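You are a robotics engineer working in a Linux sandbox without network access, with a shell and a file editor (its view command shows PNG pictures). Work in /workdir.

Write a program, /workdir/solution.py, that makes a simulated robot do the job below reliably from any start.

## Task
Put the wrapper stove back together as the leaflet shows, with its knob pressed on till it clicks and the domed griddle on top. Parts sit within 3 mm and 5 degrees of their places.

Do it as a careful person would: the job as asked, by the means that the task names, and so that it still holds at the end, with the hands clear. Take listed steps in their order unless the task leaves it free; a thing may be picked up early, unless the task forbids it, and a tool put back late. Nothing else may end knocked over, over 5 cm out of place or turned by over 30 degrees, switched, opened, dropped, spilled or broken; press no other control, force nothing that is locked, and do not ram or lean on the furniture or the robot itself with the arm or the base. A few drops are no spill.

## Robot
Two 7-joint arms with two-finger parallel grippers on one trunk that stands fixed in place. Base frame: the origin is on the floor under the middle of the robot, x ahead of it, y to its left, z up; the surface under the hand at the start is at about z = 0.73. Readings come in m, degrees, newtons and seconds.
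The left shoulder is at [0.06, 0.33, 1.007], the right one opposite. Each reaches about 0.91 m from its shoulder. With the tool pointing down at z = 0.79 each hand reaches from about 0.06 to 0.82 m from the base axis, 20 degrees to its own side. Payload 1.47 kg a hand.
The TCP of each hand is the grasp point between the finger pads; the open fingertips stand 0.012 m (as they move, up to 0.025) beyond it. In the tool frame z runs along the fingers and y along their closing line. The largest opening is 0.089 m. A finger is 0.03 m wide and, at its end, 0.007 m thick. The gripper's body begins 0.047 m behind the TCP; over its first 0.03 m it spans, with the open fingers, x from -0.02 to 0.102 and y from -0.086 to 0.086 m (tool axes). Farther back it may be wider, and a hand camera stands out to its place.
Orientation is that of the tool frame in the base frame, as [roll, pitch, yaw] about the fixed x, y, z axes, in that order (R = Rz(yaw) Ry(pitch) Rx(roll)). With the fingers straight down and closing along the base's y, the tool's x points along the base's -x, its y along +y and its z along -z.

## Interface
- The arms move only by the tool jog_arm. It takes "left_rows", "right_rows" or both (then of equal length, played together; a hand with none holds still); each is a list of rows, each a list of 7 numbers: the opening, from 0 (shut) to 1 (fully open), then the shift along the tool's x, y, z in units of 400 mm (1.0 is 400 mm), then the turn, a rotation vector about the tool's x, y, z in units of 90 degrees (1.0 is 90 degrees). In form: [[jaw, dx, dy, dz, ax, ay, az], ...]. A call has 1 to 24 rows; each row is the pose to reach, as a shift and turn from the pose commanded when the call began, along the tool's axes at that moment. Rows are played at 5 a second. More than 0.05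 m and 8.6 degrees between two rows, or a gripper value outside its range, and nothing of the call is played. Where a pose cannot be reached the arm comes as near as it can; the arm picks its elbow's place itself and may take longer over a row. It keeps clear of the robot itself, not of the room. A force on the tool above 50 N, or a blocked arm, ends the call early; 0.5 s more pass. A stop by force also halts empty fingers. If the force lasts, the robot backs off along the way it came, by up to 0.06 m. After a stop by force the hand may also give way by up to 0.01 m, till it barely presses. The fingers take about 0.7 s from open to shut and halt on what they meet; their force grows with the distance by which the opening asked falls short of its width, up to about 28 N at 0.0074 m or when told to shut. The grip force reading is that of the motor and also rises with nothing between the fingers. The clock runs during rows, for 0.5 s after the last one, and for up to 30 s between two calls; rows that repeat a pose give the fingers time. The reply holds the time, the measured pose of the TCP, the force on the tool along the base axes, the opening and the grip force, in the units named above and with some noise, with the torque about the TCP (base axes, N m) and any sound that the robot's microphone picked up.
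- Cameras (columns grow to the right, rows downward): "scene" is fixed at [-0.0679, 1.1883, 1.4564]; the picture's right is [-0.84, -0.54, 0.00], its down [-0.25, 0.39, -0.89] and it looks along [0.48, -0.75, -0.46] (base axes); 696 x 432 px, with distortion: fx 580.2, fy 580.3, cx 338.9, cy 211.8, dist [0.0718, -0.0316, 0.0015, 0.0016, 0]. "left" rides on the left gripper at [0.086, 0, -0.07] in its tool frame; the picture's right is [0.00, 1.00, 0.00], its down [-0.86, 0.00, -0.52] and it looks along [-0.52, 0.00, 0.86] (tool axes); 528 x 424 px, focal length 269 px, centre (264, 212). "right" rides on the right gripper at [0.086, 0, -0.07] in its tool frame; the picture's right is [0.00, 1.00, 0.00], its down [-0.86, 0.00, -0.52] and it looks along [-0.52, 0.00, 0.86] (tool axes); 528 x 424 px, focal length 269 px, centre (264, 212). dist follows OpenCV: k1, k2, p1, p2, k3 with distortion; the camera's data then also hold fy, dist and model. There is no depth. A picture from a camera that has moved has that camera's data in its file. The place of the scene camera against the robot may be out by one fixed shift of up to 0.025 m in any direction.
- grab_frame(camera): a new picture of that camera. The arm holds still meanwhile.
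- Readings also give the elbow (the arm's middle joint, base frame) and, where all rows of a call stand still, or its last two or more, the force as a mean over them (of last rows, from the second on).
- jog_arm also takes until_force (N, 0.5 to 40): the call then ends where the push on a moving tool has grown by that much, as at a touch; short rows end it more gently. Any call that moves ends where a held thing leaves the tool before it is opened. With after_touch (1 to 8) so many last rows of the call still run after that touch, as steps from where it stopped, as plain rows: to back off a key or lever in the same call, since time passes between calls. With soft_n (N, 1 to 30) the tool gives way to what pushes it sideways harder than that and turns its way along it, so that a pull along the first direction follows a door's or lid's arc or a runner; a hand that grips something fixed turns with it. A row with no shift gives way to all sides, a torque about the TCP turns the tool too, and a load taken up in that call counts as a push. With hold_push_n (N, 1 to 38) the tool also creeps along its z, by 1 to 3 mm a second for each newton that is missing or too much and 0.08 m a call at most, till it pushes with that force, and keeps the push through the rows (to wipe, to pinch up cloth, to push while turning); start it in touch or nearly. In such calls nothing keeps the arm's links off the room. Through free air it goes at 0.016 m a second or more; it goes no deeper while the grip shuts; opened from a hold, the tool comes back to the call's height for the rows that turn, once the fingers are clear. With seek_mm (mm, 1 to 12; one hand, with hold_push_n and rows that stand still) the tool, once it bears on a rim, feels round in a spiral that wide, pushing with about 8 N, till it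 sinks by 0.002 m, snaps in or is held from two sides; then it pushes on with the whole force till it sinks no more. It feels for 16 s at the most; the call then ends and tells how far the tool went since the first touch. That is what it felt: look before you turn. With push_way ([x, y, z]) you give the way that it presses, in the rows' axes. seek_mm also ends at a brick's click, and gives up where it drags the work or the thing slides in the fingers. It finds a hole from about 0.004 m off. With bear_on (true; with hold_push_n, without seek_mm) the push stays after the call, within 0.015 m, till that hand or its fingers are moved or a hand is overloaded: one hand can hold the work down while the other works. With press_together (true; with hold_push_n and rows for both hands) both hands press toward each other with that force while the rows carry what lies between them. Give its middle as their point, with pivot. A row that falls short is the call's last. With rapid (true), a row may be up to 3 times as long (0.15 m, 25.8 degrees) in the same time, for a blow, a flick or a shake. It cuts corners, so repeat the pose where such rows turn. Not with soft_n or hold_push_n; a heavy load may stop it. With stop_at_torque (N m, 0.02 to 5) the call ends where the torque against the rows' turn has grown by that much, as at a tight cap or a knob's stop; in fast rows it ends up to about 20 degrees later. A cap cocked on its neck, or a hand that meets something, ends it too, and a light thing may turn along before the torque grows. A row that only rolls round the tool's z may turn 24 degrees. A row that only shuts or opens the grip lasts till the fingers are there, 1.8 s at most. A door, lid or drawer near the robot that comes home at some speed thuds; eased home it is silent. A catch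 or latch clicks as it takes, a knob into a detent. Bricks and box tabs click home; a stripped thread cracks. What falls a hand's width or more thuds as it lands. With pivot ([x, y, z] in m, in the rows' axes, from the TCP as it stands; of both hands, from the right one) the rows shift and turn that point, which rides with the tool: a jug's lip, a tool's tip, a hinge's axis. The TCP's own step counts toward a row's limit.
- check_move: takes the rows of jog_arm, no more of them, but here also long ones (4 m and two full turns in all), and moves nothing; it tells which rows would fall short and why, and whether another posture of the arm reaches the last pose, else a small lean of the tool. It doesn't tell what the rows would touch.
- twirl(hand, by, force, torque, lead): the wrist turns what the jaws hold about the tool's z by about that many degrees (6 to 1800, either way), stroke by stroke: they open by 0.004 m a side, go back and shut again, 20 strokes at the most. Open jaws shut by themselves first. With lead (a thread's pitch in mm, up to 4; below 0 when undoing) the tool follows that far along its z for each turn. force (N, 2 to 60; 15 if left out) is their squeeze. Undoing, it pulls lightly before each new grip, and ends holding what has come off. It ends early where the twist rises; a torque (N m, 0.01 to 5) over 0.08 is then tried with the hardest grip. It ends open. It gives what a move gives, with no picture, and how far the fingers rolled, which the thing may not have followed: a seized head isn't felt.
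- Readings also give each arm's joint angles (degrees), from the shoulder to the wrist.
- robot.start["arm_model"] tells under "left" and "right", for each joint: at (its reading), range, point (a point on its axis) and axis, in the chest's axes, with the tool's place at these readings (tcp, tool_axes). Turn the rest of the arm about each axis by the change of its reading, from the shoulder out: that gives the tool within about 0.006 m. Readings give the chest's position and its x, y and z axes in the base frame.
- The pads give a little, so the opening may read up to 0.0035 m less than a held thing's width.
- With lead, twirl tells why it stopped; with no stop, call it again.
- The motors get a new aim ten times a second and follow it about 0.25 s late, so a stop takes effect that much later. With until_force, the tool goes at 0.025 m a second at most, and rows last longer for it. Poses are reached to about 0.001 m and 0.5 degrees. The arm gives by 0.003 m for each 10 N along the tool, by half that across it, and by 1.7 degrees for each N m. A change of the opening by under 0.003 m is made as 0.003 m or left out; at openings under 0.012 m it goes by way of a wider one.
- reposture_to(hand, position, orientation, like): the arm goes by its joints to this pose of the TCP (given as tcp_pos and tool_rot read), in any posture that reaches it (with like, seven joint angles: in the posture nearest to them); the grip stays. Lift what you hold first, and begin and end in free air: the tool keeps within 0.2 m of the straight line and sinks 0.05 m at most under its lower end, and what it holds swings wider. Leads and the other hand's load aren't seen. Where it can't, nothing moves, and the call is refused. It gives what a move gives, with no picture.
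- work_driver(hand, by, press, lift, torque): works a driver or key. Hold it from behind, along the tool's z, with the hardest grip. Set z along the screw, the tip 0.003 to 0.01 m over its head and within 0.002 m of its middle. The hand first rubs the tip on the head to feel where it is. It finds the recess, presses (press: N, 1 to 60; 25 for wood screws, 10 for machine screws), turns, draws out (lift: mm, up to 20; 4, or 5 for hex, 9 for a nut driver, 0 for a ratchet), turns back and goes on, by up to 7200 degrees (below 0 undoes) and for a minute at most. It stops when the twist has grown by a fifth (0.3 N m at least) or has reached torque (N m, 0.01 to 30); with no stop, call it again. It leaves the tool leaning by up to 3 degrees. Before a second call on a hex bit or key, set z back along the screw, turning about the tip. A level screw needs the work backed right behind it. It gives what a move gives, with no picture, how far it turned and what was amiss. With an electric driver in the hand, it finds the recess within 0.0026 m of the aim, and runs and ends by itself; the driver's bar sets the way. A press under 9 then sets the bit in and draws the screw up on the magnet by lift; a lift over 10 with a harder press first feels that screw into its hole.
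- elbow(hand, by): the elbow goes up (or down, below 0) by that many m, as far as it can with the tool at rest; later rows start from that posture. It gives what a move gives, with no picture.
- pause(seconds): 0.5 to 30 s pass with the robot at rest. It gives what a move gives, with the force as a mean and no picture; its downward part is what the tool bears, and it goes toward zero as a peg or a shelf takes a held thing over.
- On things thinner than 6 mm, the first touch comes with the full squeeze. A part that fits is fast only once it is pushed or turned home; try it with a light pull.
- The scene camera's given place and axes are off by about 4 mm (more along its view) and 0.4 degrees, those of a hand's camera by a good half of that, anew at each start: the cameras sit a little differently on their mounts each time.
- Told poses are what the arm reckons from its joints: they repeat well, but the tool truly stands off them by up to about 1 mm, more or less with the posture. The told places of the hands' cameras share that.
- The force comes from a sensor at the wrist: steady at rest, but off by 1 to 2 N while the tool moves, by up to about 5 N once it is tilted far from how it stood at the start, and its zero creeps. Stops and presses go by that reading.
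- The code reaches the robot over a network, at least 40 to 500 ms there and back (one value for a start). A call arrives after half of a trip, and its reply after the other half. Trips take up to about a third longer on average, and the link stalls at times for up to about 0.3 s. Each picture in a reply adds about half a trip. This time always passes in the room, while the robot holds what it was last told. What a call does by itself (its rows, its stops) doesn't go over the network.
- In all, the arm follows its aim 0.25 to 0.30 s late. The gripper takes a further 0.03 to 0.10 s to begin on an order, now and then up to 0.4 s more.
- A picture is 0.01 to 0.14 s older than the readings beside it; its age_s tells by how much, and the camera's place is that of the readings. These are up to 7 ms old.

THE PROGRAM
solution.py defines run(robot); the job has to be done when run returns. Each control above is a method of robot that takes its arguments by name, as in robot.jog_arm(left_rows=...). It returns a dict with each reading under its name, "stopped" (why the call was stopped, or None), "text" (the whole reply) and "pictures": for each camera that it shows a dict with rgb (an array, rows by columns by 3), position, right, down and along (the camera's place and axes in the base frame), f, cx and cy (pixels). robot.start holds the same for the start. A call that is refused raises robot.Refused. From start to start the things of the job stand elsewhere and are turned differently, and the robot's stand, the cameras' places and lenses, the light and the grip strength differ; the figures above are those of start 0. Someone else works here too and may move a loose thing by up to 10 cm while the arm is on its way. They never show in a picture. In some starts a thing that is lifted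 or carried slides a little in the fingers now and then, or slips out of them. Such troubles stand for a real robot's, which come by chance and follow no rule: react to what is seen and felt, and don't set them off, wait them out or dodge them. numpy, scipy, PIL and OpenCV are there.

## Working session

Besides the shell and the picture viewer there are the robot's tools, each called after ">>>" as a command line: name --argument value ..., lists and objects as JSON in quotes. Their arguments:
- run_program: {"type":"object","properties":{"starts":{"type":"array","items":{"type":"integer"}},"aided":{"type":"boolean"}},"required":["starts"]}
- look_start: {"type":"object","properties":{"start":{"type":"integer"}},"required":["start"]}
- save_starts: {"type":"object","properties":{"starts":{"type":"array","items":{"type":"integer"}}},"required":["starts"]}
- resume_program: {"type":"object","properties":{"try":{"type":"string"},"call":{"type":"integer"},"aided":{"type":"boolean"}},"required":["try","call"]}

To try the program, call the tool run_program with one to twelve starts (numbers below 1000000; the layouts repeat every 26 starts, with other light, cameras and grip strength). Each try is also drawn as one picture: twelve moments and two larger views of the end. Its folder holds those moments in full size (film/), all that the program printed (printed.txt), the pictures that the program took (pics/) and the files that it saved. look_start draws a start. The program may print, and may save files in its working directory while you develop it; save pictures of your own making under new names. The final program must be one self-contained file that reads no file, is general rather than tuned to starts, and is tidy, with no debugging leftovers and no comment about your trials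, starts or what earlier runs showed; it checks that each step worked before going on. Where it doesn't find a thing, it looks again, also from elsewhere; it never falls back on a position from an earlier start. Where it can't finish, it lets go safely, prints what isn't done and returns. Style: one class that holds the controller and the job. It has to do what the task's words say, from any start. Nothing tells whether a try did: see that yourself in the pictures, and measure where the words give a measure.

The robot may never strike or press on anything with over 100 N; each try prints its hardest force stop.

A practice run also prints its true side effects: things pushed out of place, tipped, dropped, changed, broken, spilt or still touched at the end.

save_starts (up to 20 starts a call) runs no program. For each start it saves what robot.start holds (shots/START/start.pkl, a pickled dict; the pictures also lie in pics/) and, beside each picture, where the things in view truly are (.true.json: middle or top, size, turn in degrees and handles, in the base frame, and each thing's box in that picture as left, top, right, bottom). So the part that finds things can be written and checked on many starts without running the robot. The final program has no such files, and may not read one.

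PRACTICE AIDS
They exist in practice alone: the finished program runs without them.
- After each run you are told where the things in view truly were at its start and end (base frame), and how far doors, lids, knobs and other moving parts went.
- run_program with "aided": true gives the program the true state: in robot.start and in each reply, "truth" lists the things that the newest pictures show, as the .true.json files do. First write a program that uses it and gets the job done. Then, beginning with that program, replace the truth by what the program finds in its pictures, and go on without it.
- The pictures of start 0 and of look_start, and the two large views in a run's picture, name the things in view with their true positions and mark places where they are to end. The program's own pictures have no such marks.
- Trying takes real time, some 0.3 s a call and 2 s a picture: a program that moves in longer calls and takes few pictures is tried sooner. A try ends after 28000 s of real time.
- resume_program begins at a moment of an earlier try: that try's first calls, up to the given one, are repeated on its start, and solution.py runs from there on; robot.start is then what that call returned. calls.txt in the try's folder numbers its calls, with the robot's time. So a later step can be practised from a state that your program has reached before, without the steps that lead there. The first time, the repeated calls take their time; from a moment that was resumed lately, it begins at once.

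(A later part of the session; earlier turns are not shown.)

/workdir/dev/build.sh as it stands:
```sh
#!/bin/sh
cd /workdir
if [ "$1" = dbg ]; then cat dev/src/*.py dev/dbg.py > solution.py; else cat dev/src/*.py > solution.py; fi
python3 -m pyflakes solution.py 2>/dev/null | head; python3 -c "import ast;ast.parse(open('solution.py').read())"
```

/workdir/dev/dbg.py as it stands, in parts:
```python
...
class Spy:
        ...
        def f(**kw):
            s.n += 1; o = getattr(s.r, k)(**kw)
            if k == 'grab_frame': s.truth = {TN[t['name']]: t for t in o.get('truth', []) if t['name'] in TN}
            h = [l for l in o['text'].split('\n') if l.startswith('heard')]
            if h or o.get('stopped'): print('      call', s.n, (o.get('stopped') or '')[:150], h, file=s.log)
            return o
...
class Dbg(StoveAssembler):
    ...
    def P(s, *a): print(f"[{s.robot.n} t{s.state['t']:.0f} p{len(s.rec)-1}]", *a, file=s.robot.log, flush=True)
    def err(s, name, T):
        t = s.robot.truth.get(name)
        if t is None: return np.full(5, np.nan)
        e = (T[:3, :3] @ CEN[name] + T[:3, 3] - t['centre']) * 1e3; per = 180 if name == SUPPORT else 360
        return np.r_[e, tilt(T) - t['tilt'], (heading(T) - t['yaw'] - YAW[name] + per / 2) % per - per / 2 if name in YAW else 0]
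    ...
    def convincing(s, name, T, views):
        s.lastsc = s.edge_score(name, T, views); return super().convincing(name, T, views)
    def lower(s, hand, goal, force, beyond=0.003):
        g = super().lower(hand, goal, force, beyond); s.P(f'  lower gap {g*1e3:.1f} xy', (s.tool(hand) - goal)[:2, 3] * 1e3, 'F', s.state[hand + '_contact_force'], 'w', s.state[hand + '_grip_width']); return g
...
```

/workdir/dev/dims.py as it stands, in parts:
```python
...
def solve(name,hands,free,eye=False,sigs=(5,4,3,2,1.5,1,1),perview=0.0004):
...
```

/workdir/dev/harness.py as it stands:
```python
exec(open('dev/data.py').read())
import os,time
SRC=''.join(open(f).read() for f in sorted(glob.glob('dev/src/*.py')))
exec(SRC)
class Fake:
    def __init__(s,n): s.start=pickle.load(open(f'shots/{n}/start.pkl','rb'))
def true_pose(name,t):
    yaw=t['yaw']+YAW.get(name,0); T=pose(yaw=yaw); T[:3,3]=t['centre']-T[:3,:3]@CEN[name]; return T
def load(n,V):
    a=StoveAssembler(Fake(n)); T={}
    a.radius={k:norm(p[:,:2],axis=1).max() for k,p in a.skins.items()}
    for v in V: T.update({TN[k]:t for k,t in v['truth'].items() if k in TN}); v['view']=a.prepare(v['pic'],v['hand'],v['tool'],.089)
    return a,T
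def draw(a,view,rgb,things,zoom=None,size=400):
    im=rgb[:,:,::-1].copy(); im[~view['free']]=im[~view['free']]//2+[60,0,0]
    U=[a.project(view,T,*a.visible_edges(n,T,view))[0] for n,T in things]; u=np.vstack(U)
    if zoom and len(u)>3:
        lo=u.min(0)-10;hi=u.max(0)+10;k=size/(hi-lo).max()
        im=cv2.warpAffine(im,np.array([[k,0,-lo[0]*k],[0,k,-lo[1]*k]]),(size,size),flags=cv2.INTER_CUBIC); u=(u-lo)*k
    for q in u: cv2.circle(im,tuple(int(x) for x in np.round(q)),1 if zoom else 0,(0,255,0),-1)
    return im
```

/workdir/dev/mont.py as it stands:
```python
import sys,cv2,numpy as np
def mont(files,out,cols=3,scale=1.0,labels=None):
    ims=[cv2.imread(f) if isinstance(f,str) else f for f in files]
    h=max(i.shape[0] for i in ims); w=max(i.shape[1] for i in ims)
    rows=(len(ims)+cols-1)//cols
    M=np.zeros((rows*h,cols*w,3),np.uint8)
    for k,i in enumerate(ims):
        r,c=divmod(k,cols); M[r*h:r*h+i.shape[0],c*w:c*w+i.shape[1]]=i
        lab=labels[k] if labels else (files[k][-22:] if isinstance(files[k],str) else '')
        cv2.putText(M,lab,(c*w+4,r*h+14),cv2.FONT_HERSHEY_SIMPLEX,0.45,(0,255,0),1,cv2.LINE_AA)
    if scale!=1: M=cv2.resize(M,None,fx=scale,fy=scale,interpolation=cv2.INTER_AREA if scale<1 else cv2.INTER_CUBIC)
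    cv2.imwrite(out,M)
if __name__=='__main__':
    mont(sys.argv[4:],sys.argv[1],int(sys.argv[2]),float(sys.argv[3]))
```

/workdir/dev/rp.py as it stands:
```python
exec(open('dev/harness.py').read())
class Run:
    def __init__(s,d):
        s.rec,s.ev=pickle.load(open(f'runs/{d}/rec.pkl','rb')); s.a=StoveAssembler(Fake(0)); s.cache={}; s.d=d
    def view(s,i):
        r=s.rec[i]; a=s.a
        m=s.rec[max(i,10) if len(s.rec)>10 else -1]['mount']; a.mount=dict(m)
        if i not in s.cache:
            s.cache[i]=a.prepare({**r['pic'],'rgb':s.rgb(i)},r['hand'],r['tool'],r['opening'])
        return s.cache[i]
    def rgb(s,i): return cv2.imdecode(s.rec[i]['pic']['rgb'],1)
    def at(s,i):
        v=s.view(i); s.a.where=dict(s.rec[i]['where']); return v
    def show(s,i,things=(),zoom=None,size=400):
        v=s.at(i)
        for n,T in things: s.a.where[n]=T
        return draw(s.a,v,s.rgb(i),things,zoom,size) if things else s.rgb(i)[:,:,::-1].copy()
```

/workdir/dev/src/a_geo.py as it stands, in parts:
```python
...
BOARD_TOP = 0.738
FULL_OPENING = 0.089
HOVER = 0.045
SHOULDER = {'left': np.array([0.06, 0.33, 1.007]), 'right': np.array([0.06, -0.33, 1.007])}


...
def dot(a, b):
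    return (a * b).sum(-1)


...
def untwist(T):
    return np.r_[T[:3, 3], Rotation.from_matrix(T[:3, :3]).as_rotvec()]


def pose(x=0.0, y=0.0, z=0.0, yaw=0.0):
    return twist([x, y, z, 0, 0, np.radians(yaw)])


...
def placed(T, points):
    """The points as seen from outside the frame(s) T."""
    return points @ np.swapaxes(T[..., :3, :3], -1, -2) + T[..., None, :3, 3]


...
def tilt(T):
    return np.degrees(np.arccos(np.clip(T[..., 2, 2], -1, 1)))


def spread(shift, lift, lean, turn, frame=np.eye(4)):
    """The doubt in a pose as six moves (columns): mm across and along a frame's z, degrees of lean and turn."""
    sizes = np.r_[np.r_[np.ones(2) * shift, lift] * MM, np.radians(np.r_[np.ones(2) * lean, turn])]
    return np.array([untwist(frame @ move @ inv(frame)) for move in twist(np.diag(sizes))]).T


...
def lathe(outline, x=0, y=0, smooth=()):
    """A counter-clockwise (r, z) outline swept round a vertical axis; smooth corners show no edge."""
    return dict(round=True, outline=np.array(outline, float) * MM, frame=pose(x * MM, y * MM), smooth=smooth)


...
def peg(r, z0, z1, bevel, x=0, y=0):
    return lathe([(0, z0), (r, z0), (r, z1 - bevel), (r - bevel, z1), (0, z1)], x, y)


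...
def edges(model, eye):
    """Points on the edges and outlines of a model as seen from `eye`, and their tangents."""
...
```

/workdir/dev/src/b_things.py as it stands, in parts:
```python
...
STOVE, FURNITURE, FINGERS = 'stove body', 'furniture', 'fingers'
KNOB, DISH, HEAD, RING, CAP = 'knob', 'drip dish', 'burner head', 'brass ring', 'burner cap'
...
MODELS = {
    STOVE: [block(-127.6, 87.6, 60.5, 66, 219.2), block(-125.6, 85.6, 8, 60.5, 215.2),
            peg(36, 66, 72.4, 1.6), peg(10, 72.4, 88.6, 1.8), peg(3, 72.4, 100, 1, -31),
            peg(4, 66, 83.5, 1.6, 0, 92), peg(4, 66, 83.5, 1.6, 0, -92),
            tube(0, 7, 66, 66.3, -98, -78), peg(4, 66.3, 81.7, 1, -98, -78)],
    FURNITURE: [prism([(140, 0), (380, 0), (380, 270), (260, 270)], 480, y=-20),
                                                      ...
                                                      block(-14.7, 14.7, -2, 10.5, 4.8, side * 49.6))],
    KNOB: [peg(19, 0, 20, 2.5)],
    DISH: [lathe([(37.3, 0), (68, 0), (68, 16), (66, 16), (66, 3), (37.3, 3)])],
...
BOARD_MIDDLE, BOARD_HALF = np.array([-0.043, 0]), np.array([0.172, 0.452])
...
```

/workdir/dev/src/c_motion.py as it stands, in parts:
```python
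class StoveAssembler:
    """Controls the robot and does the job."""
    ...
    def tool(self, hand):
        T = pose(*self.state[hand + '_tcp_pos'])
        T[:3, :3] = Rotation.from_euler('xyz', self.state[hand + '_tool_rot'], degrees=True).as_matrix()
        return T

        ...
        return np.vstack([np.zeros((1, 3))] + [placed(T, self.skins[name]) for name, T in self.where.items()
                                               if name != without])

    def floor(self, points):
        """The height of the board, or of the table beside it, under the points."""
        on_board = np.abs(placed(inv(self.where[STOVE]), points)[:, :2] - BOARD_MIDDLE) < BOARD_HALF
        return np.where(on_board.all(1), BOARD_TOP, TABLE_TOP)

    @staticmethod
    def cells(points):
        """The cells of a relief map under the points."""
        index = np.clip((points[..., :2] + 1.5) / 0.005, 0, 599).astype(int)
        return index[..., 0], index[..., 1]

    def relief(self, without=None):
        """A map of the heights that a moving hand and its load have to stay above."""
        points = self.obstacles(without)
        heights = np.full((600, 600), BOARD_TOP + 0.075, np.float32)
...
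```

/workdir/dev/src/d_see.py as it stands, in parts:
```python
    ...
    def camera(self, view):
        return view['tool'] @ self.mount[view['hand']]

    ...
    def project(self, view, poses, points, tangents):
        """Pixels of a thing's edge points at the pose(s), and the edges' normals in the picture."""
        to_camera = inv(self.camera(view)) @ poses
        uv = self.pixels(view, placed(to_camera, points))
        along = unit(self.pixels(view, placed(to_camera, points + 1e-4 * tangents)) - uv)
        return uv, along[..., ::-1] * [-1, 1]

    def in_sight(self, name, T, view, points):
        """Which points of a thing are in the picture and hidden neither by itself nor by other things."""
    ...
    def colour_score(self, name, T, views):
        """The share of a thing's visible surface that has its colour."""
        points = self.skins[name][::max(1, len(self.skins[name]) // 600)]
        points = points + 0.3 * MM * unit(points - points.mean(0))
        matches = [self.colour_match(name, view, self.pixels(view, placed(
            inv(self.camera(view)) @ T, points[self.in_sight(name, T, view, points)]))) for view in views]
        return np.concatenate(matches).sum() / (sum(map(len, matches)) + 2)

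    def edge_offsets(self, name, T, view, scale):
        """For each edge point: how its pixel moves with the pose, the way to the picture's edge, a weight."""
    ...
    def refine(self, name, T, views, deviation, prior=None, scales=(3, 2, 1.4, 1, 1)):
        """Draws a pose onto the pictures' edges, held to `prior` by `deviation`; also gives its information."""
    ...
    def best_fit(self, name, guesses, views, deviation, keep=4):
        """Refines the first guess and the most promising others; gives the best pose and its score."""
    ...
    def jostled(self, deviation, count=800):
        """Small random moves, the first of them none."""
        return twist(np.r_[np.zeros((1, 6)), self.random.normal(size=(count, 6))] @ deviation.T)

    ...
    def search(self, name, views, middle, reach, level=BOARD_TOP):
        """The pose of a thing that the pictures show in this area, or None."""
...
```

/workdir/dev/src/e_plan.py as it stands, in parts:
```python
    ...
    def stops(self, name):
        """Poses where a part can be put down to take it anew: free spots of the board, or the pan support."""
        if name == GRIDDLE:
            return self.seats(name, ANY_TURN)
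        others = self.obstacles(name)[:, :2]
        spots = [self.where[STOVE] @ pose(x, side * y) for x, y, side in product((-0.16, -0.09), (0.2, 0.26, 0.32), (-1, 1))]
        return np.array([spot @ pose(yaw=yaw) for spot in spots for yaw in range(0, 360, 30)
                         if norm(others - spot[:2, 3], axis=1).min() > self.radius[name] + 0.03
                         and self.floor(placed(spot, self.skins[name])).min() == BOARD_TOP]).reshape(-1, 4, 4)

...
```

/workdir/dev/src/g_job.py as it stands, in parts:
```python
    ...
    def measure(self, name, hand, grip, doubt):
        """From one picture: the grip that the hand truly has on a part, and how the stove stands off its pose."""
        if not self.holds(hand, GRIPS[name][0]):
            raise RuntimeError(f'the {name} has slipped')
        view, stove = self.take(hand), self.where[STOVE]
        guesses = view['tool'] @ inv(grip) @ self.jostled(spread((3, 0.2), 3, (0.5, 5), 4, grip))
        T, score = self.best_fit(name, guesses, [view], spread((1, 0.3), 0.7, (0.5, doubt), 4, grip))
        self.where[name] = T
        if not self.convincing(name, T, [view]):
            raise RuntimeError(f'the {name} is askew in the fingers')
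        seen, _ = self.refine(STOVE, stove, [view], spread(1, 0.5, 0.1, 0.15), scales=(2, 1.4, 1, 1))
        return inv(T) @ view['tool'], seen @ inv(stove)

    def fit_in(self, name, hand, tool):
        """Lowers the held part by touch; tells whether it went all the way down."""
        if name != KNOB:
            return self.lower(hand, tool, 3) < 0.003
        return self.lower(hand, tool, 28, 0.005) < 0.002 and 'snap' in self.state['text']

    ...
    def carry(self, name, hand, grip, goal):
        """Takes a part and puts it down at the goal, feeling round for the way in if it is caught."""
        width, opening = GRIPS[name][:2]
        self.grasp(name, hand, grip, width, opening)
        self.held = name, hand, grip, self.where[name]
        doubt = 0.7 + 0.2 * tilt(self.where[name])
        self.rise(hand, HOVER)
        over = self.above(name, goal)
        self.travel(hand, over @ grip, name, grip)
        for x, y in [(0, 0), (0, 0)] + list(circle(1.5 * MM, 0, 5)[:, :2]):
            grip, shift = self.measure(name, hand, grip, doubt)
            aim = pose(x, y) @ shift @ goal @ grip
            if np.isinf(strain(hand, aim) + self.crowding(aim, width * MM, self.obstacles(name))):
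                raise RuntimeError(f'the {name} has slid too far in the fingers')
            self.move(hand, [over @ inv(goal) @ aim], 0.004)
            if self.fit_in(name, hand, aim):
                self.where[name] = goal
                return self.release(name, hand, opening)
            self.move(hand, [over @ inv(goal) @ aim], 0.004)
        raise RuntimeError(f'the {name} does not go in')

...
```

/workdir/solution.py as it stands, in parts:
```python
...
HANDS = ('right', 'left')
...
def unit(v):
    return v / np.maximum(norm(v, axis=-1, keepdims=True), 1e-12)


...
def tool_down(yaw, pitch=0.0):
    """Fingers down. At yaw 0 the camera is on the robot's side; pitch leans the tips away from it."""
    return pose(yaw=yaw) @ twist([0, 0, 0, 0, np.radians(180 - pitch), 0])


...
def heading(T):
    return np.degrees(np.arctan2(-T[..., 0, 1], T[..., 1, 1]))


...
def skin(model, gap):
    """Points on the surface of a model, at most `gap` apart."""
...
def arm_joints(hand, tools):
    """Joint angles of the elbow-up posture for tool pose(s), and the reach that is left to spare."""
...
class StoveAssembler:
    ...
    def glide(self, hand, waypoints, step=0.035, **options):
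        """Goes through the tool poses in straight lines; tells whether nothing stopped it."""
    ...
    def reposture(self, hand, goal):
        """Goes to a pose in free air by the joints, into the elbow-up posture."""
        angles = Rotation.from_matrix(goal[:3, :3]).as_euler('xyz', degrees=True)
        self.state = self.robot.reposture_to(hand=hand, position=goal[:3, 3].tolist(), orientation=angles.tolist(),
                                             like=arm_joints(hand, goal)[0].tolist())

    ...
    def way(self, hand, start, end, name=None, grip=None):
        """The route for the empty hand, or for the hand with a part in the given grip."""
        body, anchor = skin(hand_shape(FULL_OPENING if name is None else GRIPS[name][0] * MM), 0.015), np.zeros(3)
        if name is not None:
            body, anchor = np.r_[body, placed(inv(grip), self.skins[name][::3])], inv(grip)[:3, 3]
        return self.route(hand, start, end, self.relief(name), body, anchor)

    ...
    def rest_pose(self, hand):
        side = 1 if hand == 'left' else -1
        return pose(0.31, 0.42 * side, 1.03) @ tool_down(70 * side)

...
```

View /workdir/pics/m.png

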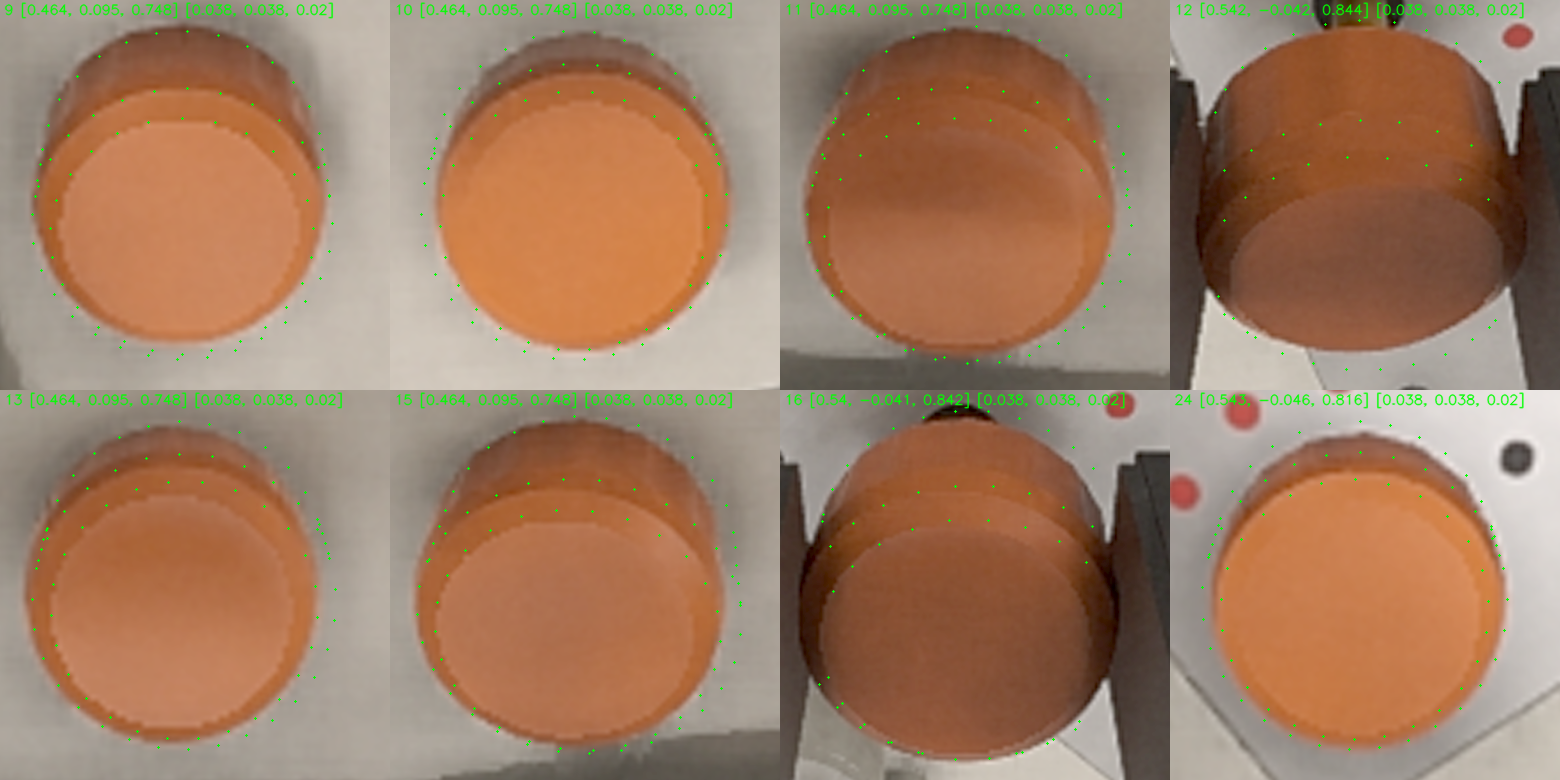

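```bash
cd /workdir && cat > dev/ed.py <<'E'
import glob
def sub(a,b,count=1):
    hits=[f for f in sorted(glob.glob('/workdir/dev/src/*.py')) if a in open(f).read()]
    assert len(hits)==1,(hits,a)
    s=open(hits[0]).read(); assert s.count(a)==count,(s.count(a),a); open(hits[0],'w').write(s.replace(a,b))
def method(name,text):
    import re
    hits=[f for f in sorted(glob.glob('/workdir/dev/src/*.py')) if f'    def {name}(' in open(f).read()]
    assert len(hits)==1,(hits,name)
    s=open(hits[0]).read(); i=s.index(f'    def {name}(')
    if s[:i].endswith('    @staticmethod\n'): i-=len('    @staticmethod\n')
    m=re.search(r'\n\n(    def |    @static|    # ---|\ndef )',s[i+10:]); j=i+10+m.start()+1 if m else len(s)
    open(hits[0],'w').write(s[:i]+text+s[j:] if text else s[:i]+s[j+1:])
E
python3 - <<'E'
import sys; sys.path.insert(0,'/workdir/dev'); from ed import *
sub("placed(inv(self.where[STOVE]), points)[:, :2] - BOARD_MIDDLE","placed(inv(self.where[FURNITURE]), points)[:, :2] - BOARD_MIDDLE")
sub("spots = [self.where[STOVE] @ pose(x, side * y) for x, y, side in product((-0.16, -0.09), (0.2, 0.26, 0.32), (-1, 1))]","spots = [self.where[FURNITURE] @ pose(x, side * y)\n                 for x, y, side in product((-0.16, -0.09), (0.2, 0.26, 0.32), (-1, 1))]")
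method('fit_in','''    def press(self, hand, seat):
        """Pushes the knob down in small steps till it clicks, then eases off; tells whether it clicked."""
        self.lower(hand, pose(z=0.014) @ seat, 5, 0)
        rest = self.state[hand + '_contact_force'][2]
        down = np.linalg.solve(self.tool(hand)[:3, :3], [0, 0, -1])
        push, clicked = 0, False
        while not clicked and push < 32 and self.tool(hand)[2, 3] > seat[2, 3] - 0.004:
            self.jog(hand, [pose(*0.0015 * down)] * 2)
            push, clicked = self.state[hand + '_contact_force'][2] - rest, 'snap' in self.state['text']
        self.jog(hand, [pose(*-GIVE * max(push - 3, 0) * down)] * 2)
        return clicked
''')
sub("HOVER = 0.045\n","HOVER = 0.045\nGIVE = 0.0003  # m that an arm gives for each N along the tool\n")
sub('''            if self.fit_in(name, hand, aim):
''','''            if self.press(hand, aim) if name == KNOB and tilt(goal) < 1 and goal[2, 3] > BOARD_TOP + 0.01 else self.lower(hand, aim, 3) < 0.003:
''')
E
cat >> dev/dbg.py <<'E'
def _press(s, hand, seat):
    j = s.jog; L = []
    def jog(h, m, **o):
        r = j(h, m, **o); L.append(f"{(s.tool(h) - seat)[2, 3] * 1e3:.1f}:{s.state[h + '_contact_force'][2]:.0f}" + '*' * ('snap' in s.state['text'])); return r
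    s.jog = jog
    try: ok = StoveAssembler.press(s, hand, seat)
    finally: del s.jog
    s.P('  press', ok, ' '.join(L), s.state[hand + '_contact_force']); return ok
Dbg.press = _press
E
cat > dev/bundle.py <<'E'
exec(open('dev/rp.py').read())
def bundle(name,f,d,items,free,rounds=6,dsd=1.5,scales=(2,1.4,1,1,1,1,1,1)):
    "items: [a, pose, views, sd, where]; shared dims d"
    d0=dict(d); priors=[it[1].copy() for it in items]
    for r in range(rounds):
        H=np.eye(len(free))/dsd**2; g=np.array([d0[k]-d[k] for k in free])/dsd**2; res=[]
        for it,P0 in zip(items,priors):
            a,T,views,sd,a.where=it; MODELS[name]=f(d); K=inv(sd@sd.T)
            T,_=a.refine(name,T,views,sd,P0,scales=(3,2) if r==0 else (scales[r],)); it[1]=T
            A=[];B=[];O=[];W=[]
            for v in views:
                eye=(inv(T)@a.camera(v))[:3,3]; P,Tn=edges(f(d),eye); ok=a.in_sight(name,T,v,P)
                if ok.sum()<4: continue
                m,o,w=a.edge_offsets(name,T,v,scales[r]); uv,n=a.project(v,T,P[ok],Tn[ok]); J=[]
                for k in free:
                    for h in(1e-3,-1e-3):
                        Q,_=edges(f({**d,k:d[k]+h}),eye)
                        if len(Q)==len(P): J.append(dot(a.project(v,T,Q[ok],Tn[ok])[0]-uv,n)/h); break
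                    else: J.append(0*o)
                A.append(m);B.append(np.array(J).T);O.append(o);W.append(w/(1+(o/(.5*scales[r]))**2))
            if not A: continue
            A,B,O,W=map(np.concatenate,(A,B,O,W)); res.append(np.median(abs(O[W>0])))
            Hi=inv((A.T*W)@A+K); C=(A.T*W)@B; ga=(A.T*W)@O-K@untwist(inv(P0)@T)
            H+=(B.T*W)@B-C.T@Hi@C; g+=(B.T*W)@O-C.T@Hi@ga
        for k,x in zip(free,np.linalg.solve(H,g)*1.3): d[k]+=x
        print(r,round(np.mean(res),3),' '.join(f'{k}={d[k]:.2f}' for k in free)) if r in(0,rounds-2,rounds-1) else 0
    MODELS[name]=f(d); return d
def flat_items(runs,name,single=True):
    out=[]
    for R in runs:
        for e in R.ev:
            if e[0]=='see' and e[1]==name:
                t=R.rec[e[2]]['truth'].get(name)
                if t and t['tilt']<1:
                    T=true_pose(name,t)
                    if abs(T[2,3]-BOARD_TOP)<.0012:
                        T[2,3]=BOARD_TOP; v=R.at(e[2])
                        out.append([R.a,T,[v],spread(2,.2,.05,1.5),dict(R.a.where)])
    return out
E
python3 - <<'E'
exec(open('dev/bundle.py').read())
R=Run('011_start0'); it=flat_items([R],KNOB); print(len(it))
bundle(KNOB,lambda d:[lathe([(0,0),(d['r0'],0),(d['r1'],d['z1']),(d['r2'],d['z2']),(0,d['z2'])])],dict(r0=18.8,r1=18.8,z1=17.2,r2=16,z2=20),it,'r0 r1 z1 r2 z2'.split())
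E
```

```text
6
0 0.853 r0=18.57 r1=18.27 z1=17.02 r2=15.74 z2=21.13
4 0.219 r0=18.71 r1=17.92 z1=17.31 r2=15.44 z2=21.30
5 0.21 r0=18.71 r1=17.92 z1=17.32 r2=15.42 z2=21.26
```

```bash
cd /workdir && python3 - <<'E'
import sys; sys.path.insert(0,'/workdir/dev'); from ed import *
sub("KNOB: [peg(19, 0, 20, 2.5)]","KNOB: [peg(18.5, 0, 20.4, 3)]")
E
python3 - <<'E'
exec(open('dev/rp.py').read())
R=Run('011_start0')
for e in R.ev:
    if e[0]=='held' and e[2]<20:
        v=R.at(e[2]); T=v['tool']@inv(e[4]); T,sc=R.a.best_fit(KNOB,T@R.a.jostled(spread(2,2,3,0)),[v],spread(1,1,2,2)); print(e[2],sc,R.a.colour_score(KNOB,T,[v]),err(KNOB,T,R.rec[e[2]]['truth'][KNOB]))
E
python3 - <<'E'
import sys; sys.path.insert(0,'/workdir/dev'); from ed import *
sub("        if not self.convincing(name, T, [view]):\n            raise RuntimeError(f'the {name} is askew","        if not self.convincing(name, T, [view]) and score < 0.3:\n            raise RuntimeError(f'the {name} is askew")
E
dev/build.sh dbg
```

```text
12 0.4480500579709495 0.7916666666666666 [ 1.73 -0.96 -2.71 -0.87  0.  ]
16 0.5958391105812664 0.7 [-0.19 -1.63 -0.34 -2.83  0.  ]
17 0.649554478746169 0.7272727272727273 [ 0.16 -1.94 -1.37 -2.67  0.  ]
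18 0.6106470225233226 0.7474747474747475 [-0.2  -1.15 -1.11 -2.88  0.  ]
19 0.624808188358757 0.7628865979381443 [ 0.54 -1.26 -1.23 -2.37  0.  ]
```

>>> run_program --starts '[0]' --aided true

```text
start 0: the program ran to its end; ended at 192 s after 73 calls; force stops 0; side effects: none; picture: runs/012_start0/film.png
truly, at the start (base frame, m): drip dish middle [0.505, 0.244, 0.746], turned -90.0 degrees; burner head middle [0.61, -0.163, 0.761], turned 111.0 degrees; brass flame ring middle [0.441, -0.079, 0.743], turned -159.0 degrees; burner cap middle [0.508, -0.328, 0.746], turned 96.0 degrees; red wind guard middle [0.453, 0.464, 0.754], turned -112.0 degrees; pan support middle [0.748, 0.416, 0.777], turned -174.0 degrees; domed wrapper griddle middle [0.696, -0.371, 0.753], turned -173.0 degrees; gas knob middle [0.464, 0.095, 0.748], turned -29.0 degrees; stove body middle [0.628, 0.037, 0.788], turned -90.0 degrees; white prep board middle [0.595, 0.037, 0.734], turned -90.0 degrees
truly, at the end (base frame, m): drip dish middle [0.505, 0.244, 0.746], turned -90.0 degrees; burner head middle [0.61, -0.163, 0.761], turned 111.0 degrees; brass flame ring middle [0.441, -0.079, 0.743], turned -159.0 degrees; burner cap middle [0.508, -0.328, 0.746], turned 96.0 degrees; red wind guard middle [0.453, 0.464, 0.754], turned -112.0 degrees; pan support middle [0.748, 0.416, 0.777], turned -174.0 degrees; domed wrapper griddle middle [0.696, -0.371, 0.753], turned -173.0 degrees; gas knob middle [0.54, -0.041, 0.816], turned -44.0 degrees
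Giving up: the right arm was stopped: stopped in row 14 (right hand): the arm was blocked; the commanded pose is now the measured one. Not in place: drip dish, burner head, brass ring, burner cap, wind guard, pan support, griddle.
The hands could not be taken back: the right arm was stopped: stopped in row 3 (right hand): the arm was blocked (forearm on something outside); the commanded pose is now the measured one.
```

```bash
cd /workdir && cat runs/012_start0/log.txt | cut -c1-260; tail -8 runs/012_start0/calls.txt | cut -c1-300
```

```text
[26 t70 p8] survey {'knob': [0.464, 0.094, 0.738], 'drip dish': [0.505, 0.244, 0.738], 'burner head': [0.602, -0.167, 0.738], 'brass ring': [0.441, -0.08, 0.738], 'burner cap': [0.507, -0.329, 0.738], 'wind guard': [0.455, 0.463, 0.736], 'pan support': [0.749,
[28 t103 p9]   see knob right True sc 0.81 col 0.74 tilt 0 z 738.0 err [-0.  -0.9 -0.   0.   0. ]
[30 t109 p10]   see knob right True sc 0.79 col 0.65 tilt 0 z 737.9 err [-0.2 -0.8 -0.1  0.   0. ]
[30 t109 p10] CARRY knob right yaw -0>-15 pitch 0 [464.  94. 738.] > [541. -42. 806.]
[35 t124 p11]   see knob right True sc 0.62 col 0.75 tilt 0 z 738.0 err [ 0.1 -1.1 -0.   0.   0. ]
[38 t132 p11]   lower gap 0.1 xy [-0.2  0.4] F [0.0, 0.4, 0.1] w 0.0579
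[42 t140 p12]   held knob slide [-2.1  0.1  2.6] [ 0.6  1.5 -0.7] sc 0.59 err [ 2.  -1.  -2.5  0.4  0. ] stove [ 0.7 -1.3 -1.1  0.1  0.1] rel [1.3 0.3]
[44 t145 p12]   lower gap -0.6 xy [-0.4 -0.3] F [-0.5, 0.0, 0.1] w 0.0381
      call 62  ['heard: snap']
[63 t169 p12]   press True 13.4:0 12.7:0 10.6:0 9.7:-0 7.9:-0 6.7:0 4.4:-0 3.5:0 2.2:0 0.1:0 -0.0:2 -0.1:4 -0.3:7 -0.3:10 -0.4:13 -0.4:14 -0.7:16 -2.4:16 -3.7:16* -3.7:12 [-4.5, -2.4, 11.7]
[67 t176 p13]   see knob right True sc 0.78 col 0.71 tilt 0 z 806.0 err [ 0.6 -1.  -0.   0.   0. ]
[69 t181 p14]   see knob right True sc 0.73 col 0.66 tilt 0 z 805.8 err [-0.1 -1.1 -0.2  0.   0. ]
[69 t181 p14]   seated knob True [-0.8  0.1 -0.2] tilt 0.0 yaw -14.7 TRUE off [-0. -0. -0. -0. -0.]
      call 70 stopped in row 14 (right hand): the arm was blocked; the commanded pose is now the measured one []
[70 t185 p14] LETGO NoneType: None
      call 73 stopped in row 3 (right hand): the arm was blocked (forearm on something outside); the commanded pose is now the measured one []
[73 t192 p14] END 55.618780607
66 175.6 s jog_arm
67 175.9 s grab_frame
68 180.6 s jog_arm
69 180.9 s grab_frame
70 185.2 s jog_arm
71 187.0 s jog_arm
72 188.7 s jog_arm
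73 191.8 s jog_arm
```

View /workdir/runs/012_start0/film.png

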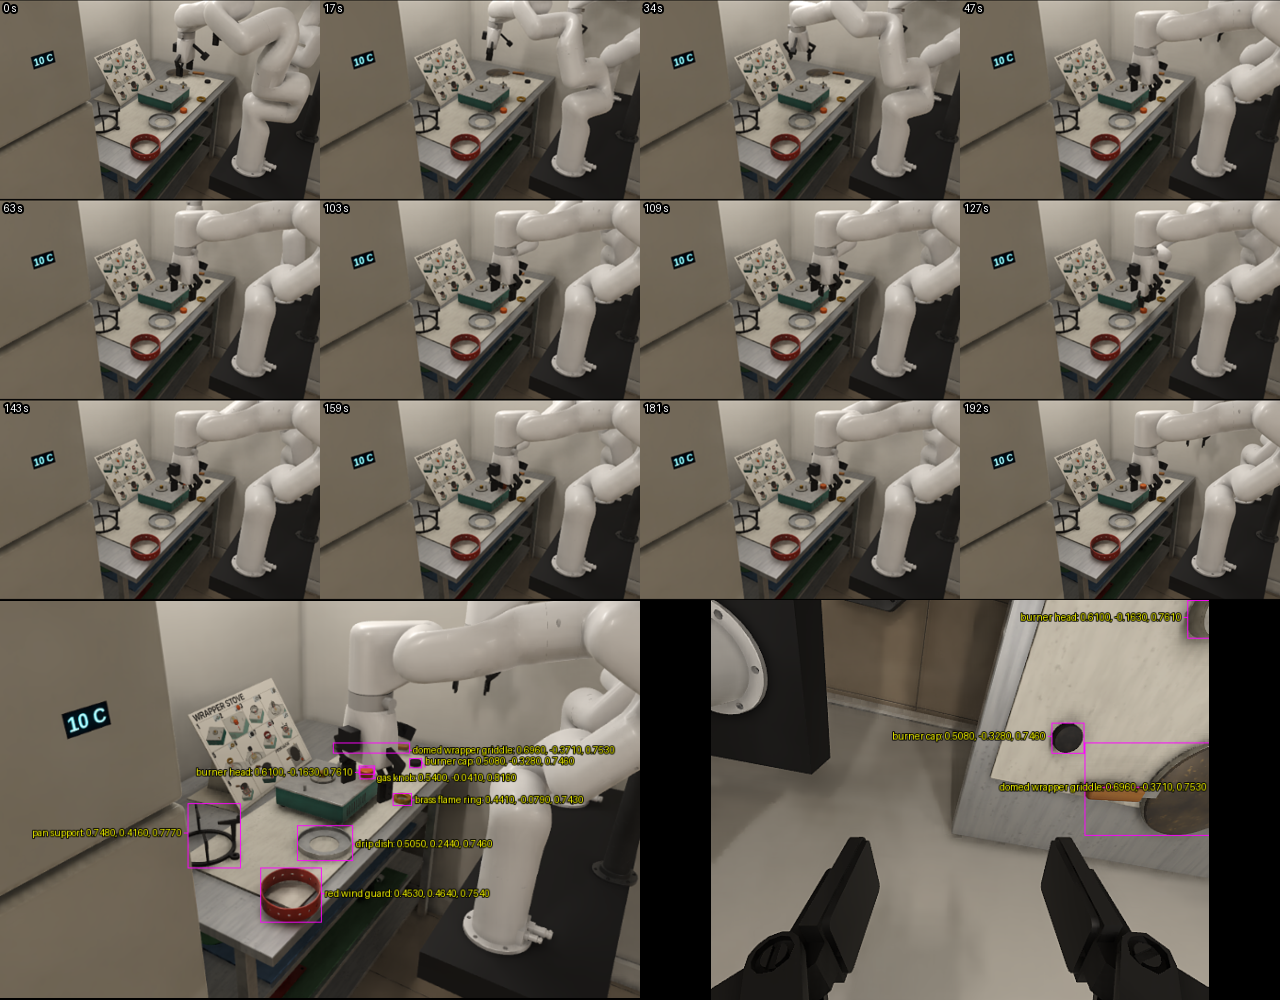

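```bash
cd /workdir && cat dev/src/*.py > solution.py && cat >> solution.py <<'E'
def run(robot):
    s = StoveAssembler(robot) if 'pictures' in robot.start and len(robot.start['pictures']) > 1 else None
    if s is None:
        s = StoveAssembler.__new__(StoveAssembler); s.robot = robot; s.state = robot.start; s.opening = {h: .058 for h in HANDS}
        s.skins = {name: skin(model, 0.012 if name == FURNITURE else 0.005) for name, model in MODELS.items()}; s.where = {}
    s.where[STOVE] = s.where[FURNITURE] = pose(.638, .037, BOARD_TOP)
    s.state = robot.pause(seconds=0.5)
    def show(): print(s.state['right_tcp_pos'], round(heading(s.tool('right'))), s.state['right_joint angles'], s.state['right_elbow'], arm_joints('right', s.tool('right'))[0].round(), s.state['stopped'])
    show()
    path = s.way('right', s.tool('right'), s.rest_pose('right'))
    for k in range(0, len(path), 3):
        ok = s.glide('right', path[k:k + 3], 0.045); show()
        if not ok: break
E
```

```text
(no output)
```

>>> resume_program --try "012_start0" --call 69

```text
start 0: the program ran to its end; ended at 189 s after 5 calls; force stops 0; side effects: none; picture: runs/013_start0/film.png
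truly, at the start (base frame, m): drip dish middle [0.505, 0.244, 0.746], turned -90.0 degrees; burner head middle [0.61, -0.163, 0.761], turned 111.0 degrees; brass flame ring middle [0.441, -0.079, 0.743], turned -159.0 degrees; burner cap middle [0.508, -0.328, 0.746], turned 96.0 degrees; red wind guard middle [0.453, 0.464, 0.754], turned -112.0 degrees; pan support middle [0.748, 0.416, 0.777], turned -174.0 degrees; domed wrapper griddle middle [0.696, -0.371, 0.753], turned -173.0 degrees; gas knob middle [0.464, 0.095, 0.748], turned -29.0 degrees; stove body middle [0.628, 0.037, 0.788], turned -90.0 degrees; white prep board middle [0.595, 0.037, 0.734], turned -90.0 degrees
truly, at the end (base frame, m): drip dish middle [0.505, 0.244, 0.746], turned -90.0 degrees; burner head middle [0.61, -0.163, 0.761], turned 111.0 degrees; brass flame ring middle [0.441, -0.079, 0.743], turned -159.0 degrees; burner cap middle [0.508, -0.328, 0.746], turned 96.0 degrees; red wind guard middle [0.453, 0.464, 0.754], turned -112.0 degrees; pan support middle [0.748, 0.416, 0.777], turned -174.0 degrees; domed wrapper griddle middle [0.696, -0.371, 0.753], turned -173.0 degrees; gas knob middle [0.54, -0.041, 0.816], turned -44.0 degrees
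[0.535, -0.062, 0.9369] -106 [44.8, 16.8, -17.3, 101.4, 5.8, 63.1, -48.9] [0.165, -0.248, 1.273] [ 29.  16.   0. 101.   0.  63. -45.] None
[0.5051, -0.1101, 0.9494] -101 [43.5, 6.4, -18.0, 112.6, 2.5, 61.5, -54.5] [0.131, -0.2851, 1.2929] [ 26.   6.   0. 113.   0.  61. -53.] None
[0.4601, -0.181, 0.9682] -94 [40.9, -8.0, -19.5, 124.9, -3.2, 63.2, -63.2] [0.0779, -0.3379, 1.3041] [ 21.  -8.   0. 125.  -0.  63. -66.] None
[0.4147, -0.2529, 0.9862] -87 [37.0, -23.0, -21.8, 134.6, -9.1, 67.4, -73.1] [0.016, -0.387, 1.296] [ 12. -21.   0. 135.  -0.  67. -81.] None
[0.3725, -0.32, 1.004] -80 [34.3, -37.0, -26.0, 140.1, -15.9, 74.3, -82.4] [-0.041, -0.427, 1.2691] [  2. -33.   0. 141.   0.  72. -98.] stopped in row 4 (right hand): the arm was blocked; the commanded pose is now the measured one
```

```bash
cd /workdir && cat dev/src/*.py > solution.py && cat >> solution.py <<'E'
import pickle
def run(robot):
    s = StoveAssembler(robot); out = []
    s.reposture('right', pose(0.55, -0.35, 1.0) @ tool_down(-60))
    def look(h, at, target, tag):
        d = unit(np.subtract(target, at)); r = unit(np.cross(d, [0, 0, 1])); C = pose(*at); C[:3, :3] = np.c_[r, np.cross(d, r), d]
        T = C @ inv(s.mount[h])
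        try:
            s.state = robot.reposture_to(hand=h, position=T[:3, 3].tolist(), orientation=Rotation.from_matrix(T[:3, :3]).as_euler('xyz', degrees=True).tolist())
        except robot.Refused as e: print(tag, e); return
        p = robot.grab_frame(camera=h)['pictures'][h]; cv2.imwrite(f'v_{tag}.png', p['rgb'][:, :, ::-1]); out.append(p); print(tag, s.state['stopped'])
    look('left', (0.42, 0.15, 1.35), (-0.05, -0.5, 1.25), 'a')
    look('left', (0.3, 0.1, 1.5), (-0.05, -0.5, 1.3), 'b')
    s.reposture('left', pose(0.55, 0.35, 1.0) @ tool_down(60))
    look('right', (0.42, -0.15, 1.35), (-0.05, 0.5, 1.25), 'c')
    pickle.dump(out, open('v.pkl', 'wb'))
E
```

```text
(no output)
```

>>> run_program --starts '[0]' --aided true

```text
start 0: the program ran to its end; ended at 15 s after 8 calls; force stops 0; side effects: none; picture: runs/014_start0/film.png
truly, at the start (base frame, m): drip dish middle [0.505, 0.244, 0.746], turned -90.0 degrees; burner head middle [0.61, -0.163, 0.761], turned 111.0 degrees; brass flame ring middle [0.441, -0.079, 0.743], turned -159.0 degrees; burner cap middle [0.508, -0.328, 0.746], turned 96.0 degrees; red wind guard middle [0.453, 0.464, 0.754], turned -112.0 degrees; pan support middle [0.748, 0.416, 0.777], turned -174.0 degrees; domed wrapper griddle middle [0.696, -0.371, 0.753], turned -173.0 degrees; gas knob middle [0.464, 0.095, 0.748], turned -29.0 degrees; stove body middle [0.628, 0.037, 0.788], turned -90.0 degrees; white prep board middle [0.595, 0.037, 0.734], turned -90.0 degrees
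truly, at the end (base frame, m): drip dish middle [0.505, 0.244, 0.746], turned -90.0 degrees; burner head middle [0.61, -0.163, 0.761], turned 111.0 degrees; brass flame ring middle [0.441, -0.079, 0.743], turned -159.0 degrees; burner cap middle [0.508, -0.328, 0.746], turned 96.0 degrees; red wind guard middle [0.453, 0.464, 0.754], turned -112.0 degrees; pan support middle [0.748, 0.416, 0.777], turned -174.0 degrees; domed wrapper griddle middle [0.696, -0.371, 0.753], turned -173.0 degrees; gas knob middle [0.464, 0.095, 0.748], turned -29.0 degrees; stove body middle [0.628, 0.037, 0.788], turned -90.0 degrees; white prep board middle [0.595, 0.037, 0.734], turned -90.0 degrees
a None
b None
c None
```

```bash
cd /workdir && python3 dev/mont.py pics/m.png 3 1 runs/014_start0/v_*.png
```

```text
(no output)
```

View /workdir/pics/m.png

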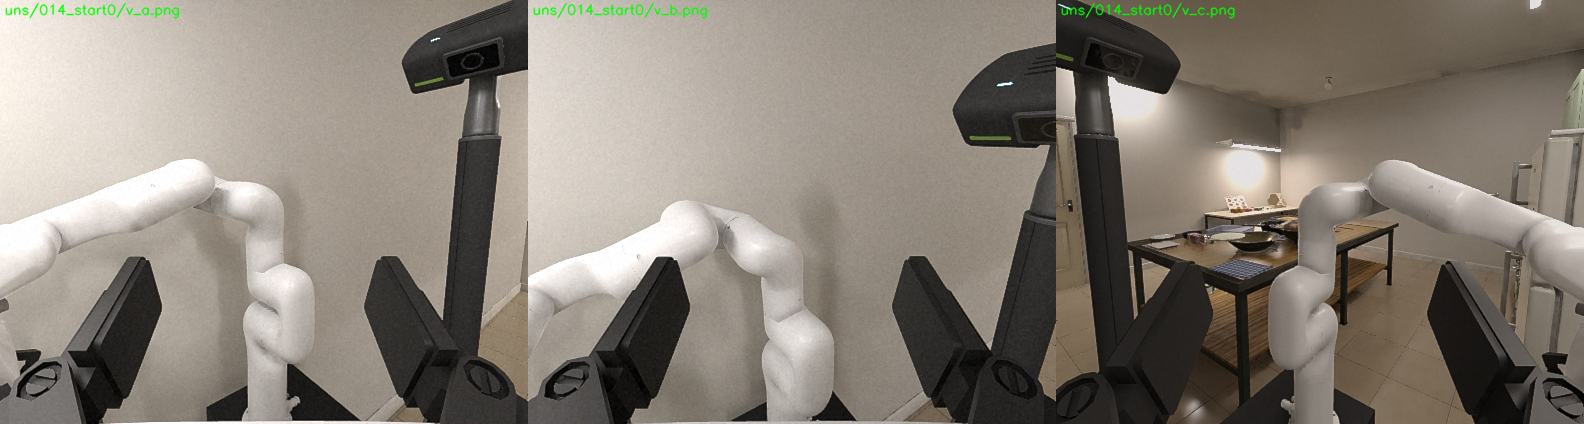

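```bash
cd /workdir && python3 - <<'E'
exec(open('dev/harness.py').read())
P=pickle.load(open('runs/014_start0/v.pkl','rb'))
def ortho(p,z,ext=(-1.2,1.2,-1.2,.3),res=.004):
    x,y=np.meshgrid(np.arange(ext[0],ext[1],res),np.arange(ext[3],ext[2],-res)); W=np.dstack([x,y,0*x+z])-p['position']
    a=W@p['along']; u=p['f']*(W@p['right'])/a+p['cx']; v=p['f']*(W@p['down'])/a+p['cy']; u[a<=0]=-9
    im=cv2.remap(p['rgb'][:,:,::-1],u.astype('f4'),v.astype('f4'),cv2.INTER_LINEAR)
    for yy in np.arange(-1.2,.3,.1): cv2.line(im,(0,int((ext[3]-yy)/res)),(25,int((ext[3]-yy)/res)),(0,255,0)); cv2.putText(im,f'{yy:.1f}',(26,int((ext[3]-yy)/res)+4),0,.35,(0,255,0))
    for xx in np.arange(-1.2,1.2,.2): cv2.putText(im,f'|{xx:.1f}',(int((xx-ext[0])/res)-2,28),0,.35,(0,255,0))
    return im
V=pickle.load(open('runs/010_start0/views.pkl','rb'))
vs=[v['pic'] for v in V if v['hand']=='right' and v['tag'] in('W1','W2','burner cap','A')]
mont([ortho(P[0],0),ortho(P[1],0)]+[ortho(p,0) for p in vs[1:3]],'pics/m.png',2,1.2)
E
ls runs/012_start0/film
```

```text
00_0s.png
01_17s.png
02_34s.png
03_47s.png
04_63s.png
05_103s.png
06_109s.png
07_127s.png
08_143s.png
09_159s.png
10_181s.png
11_192s.png
```

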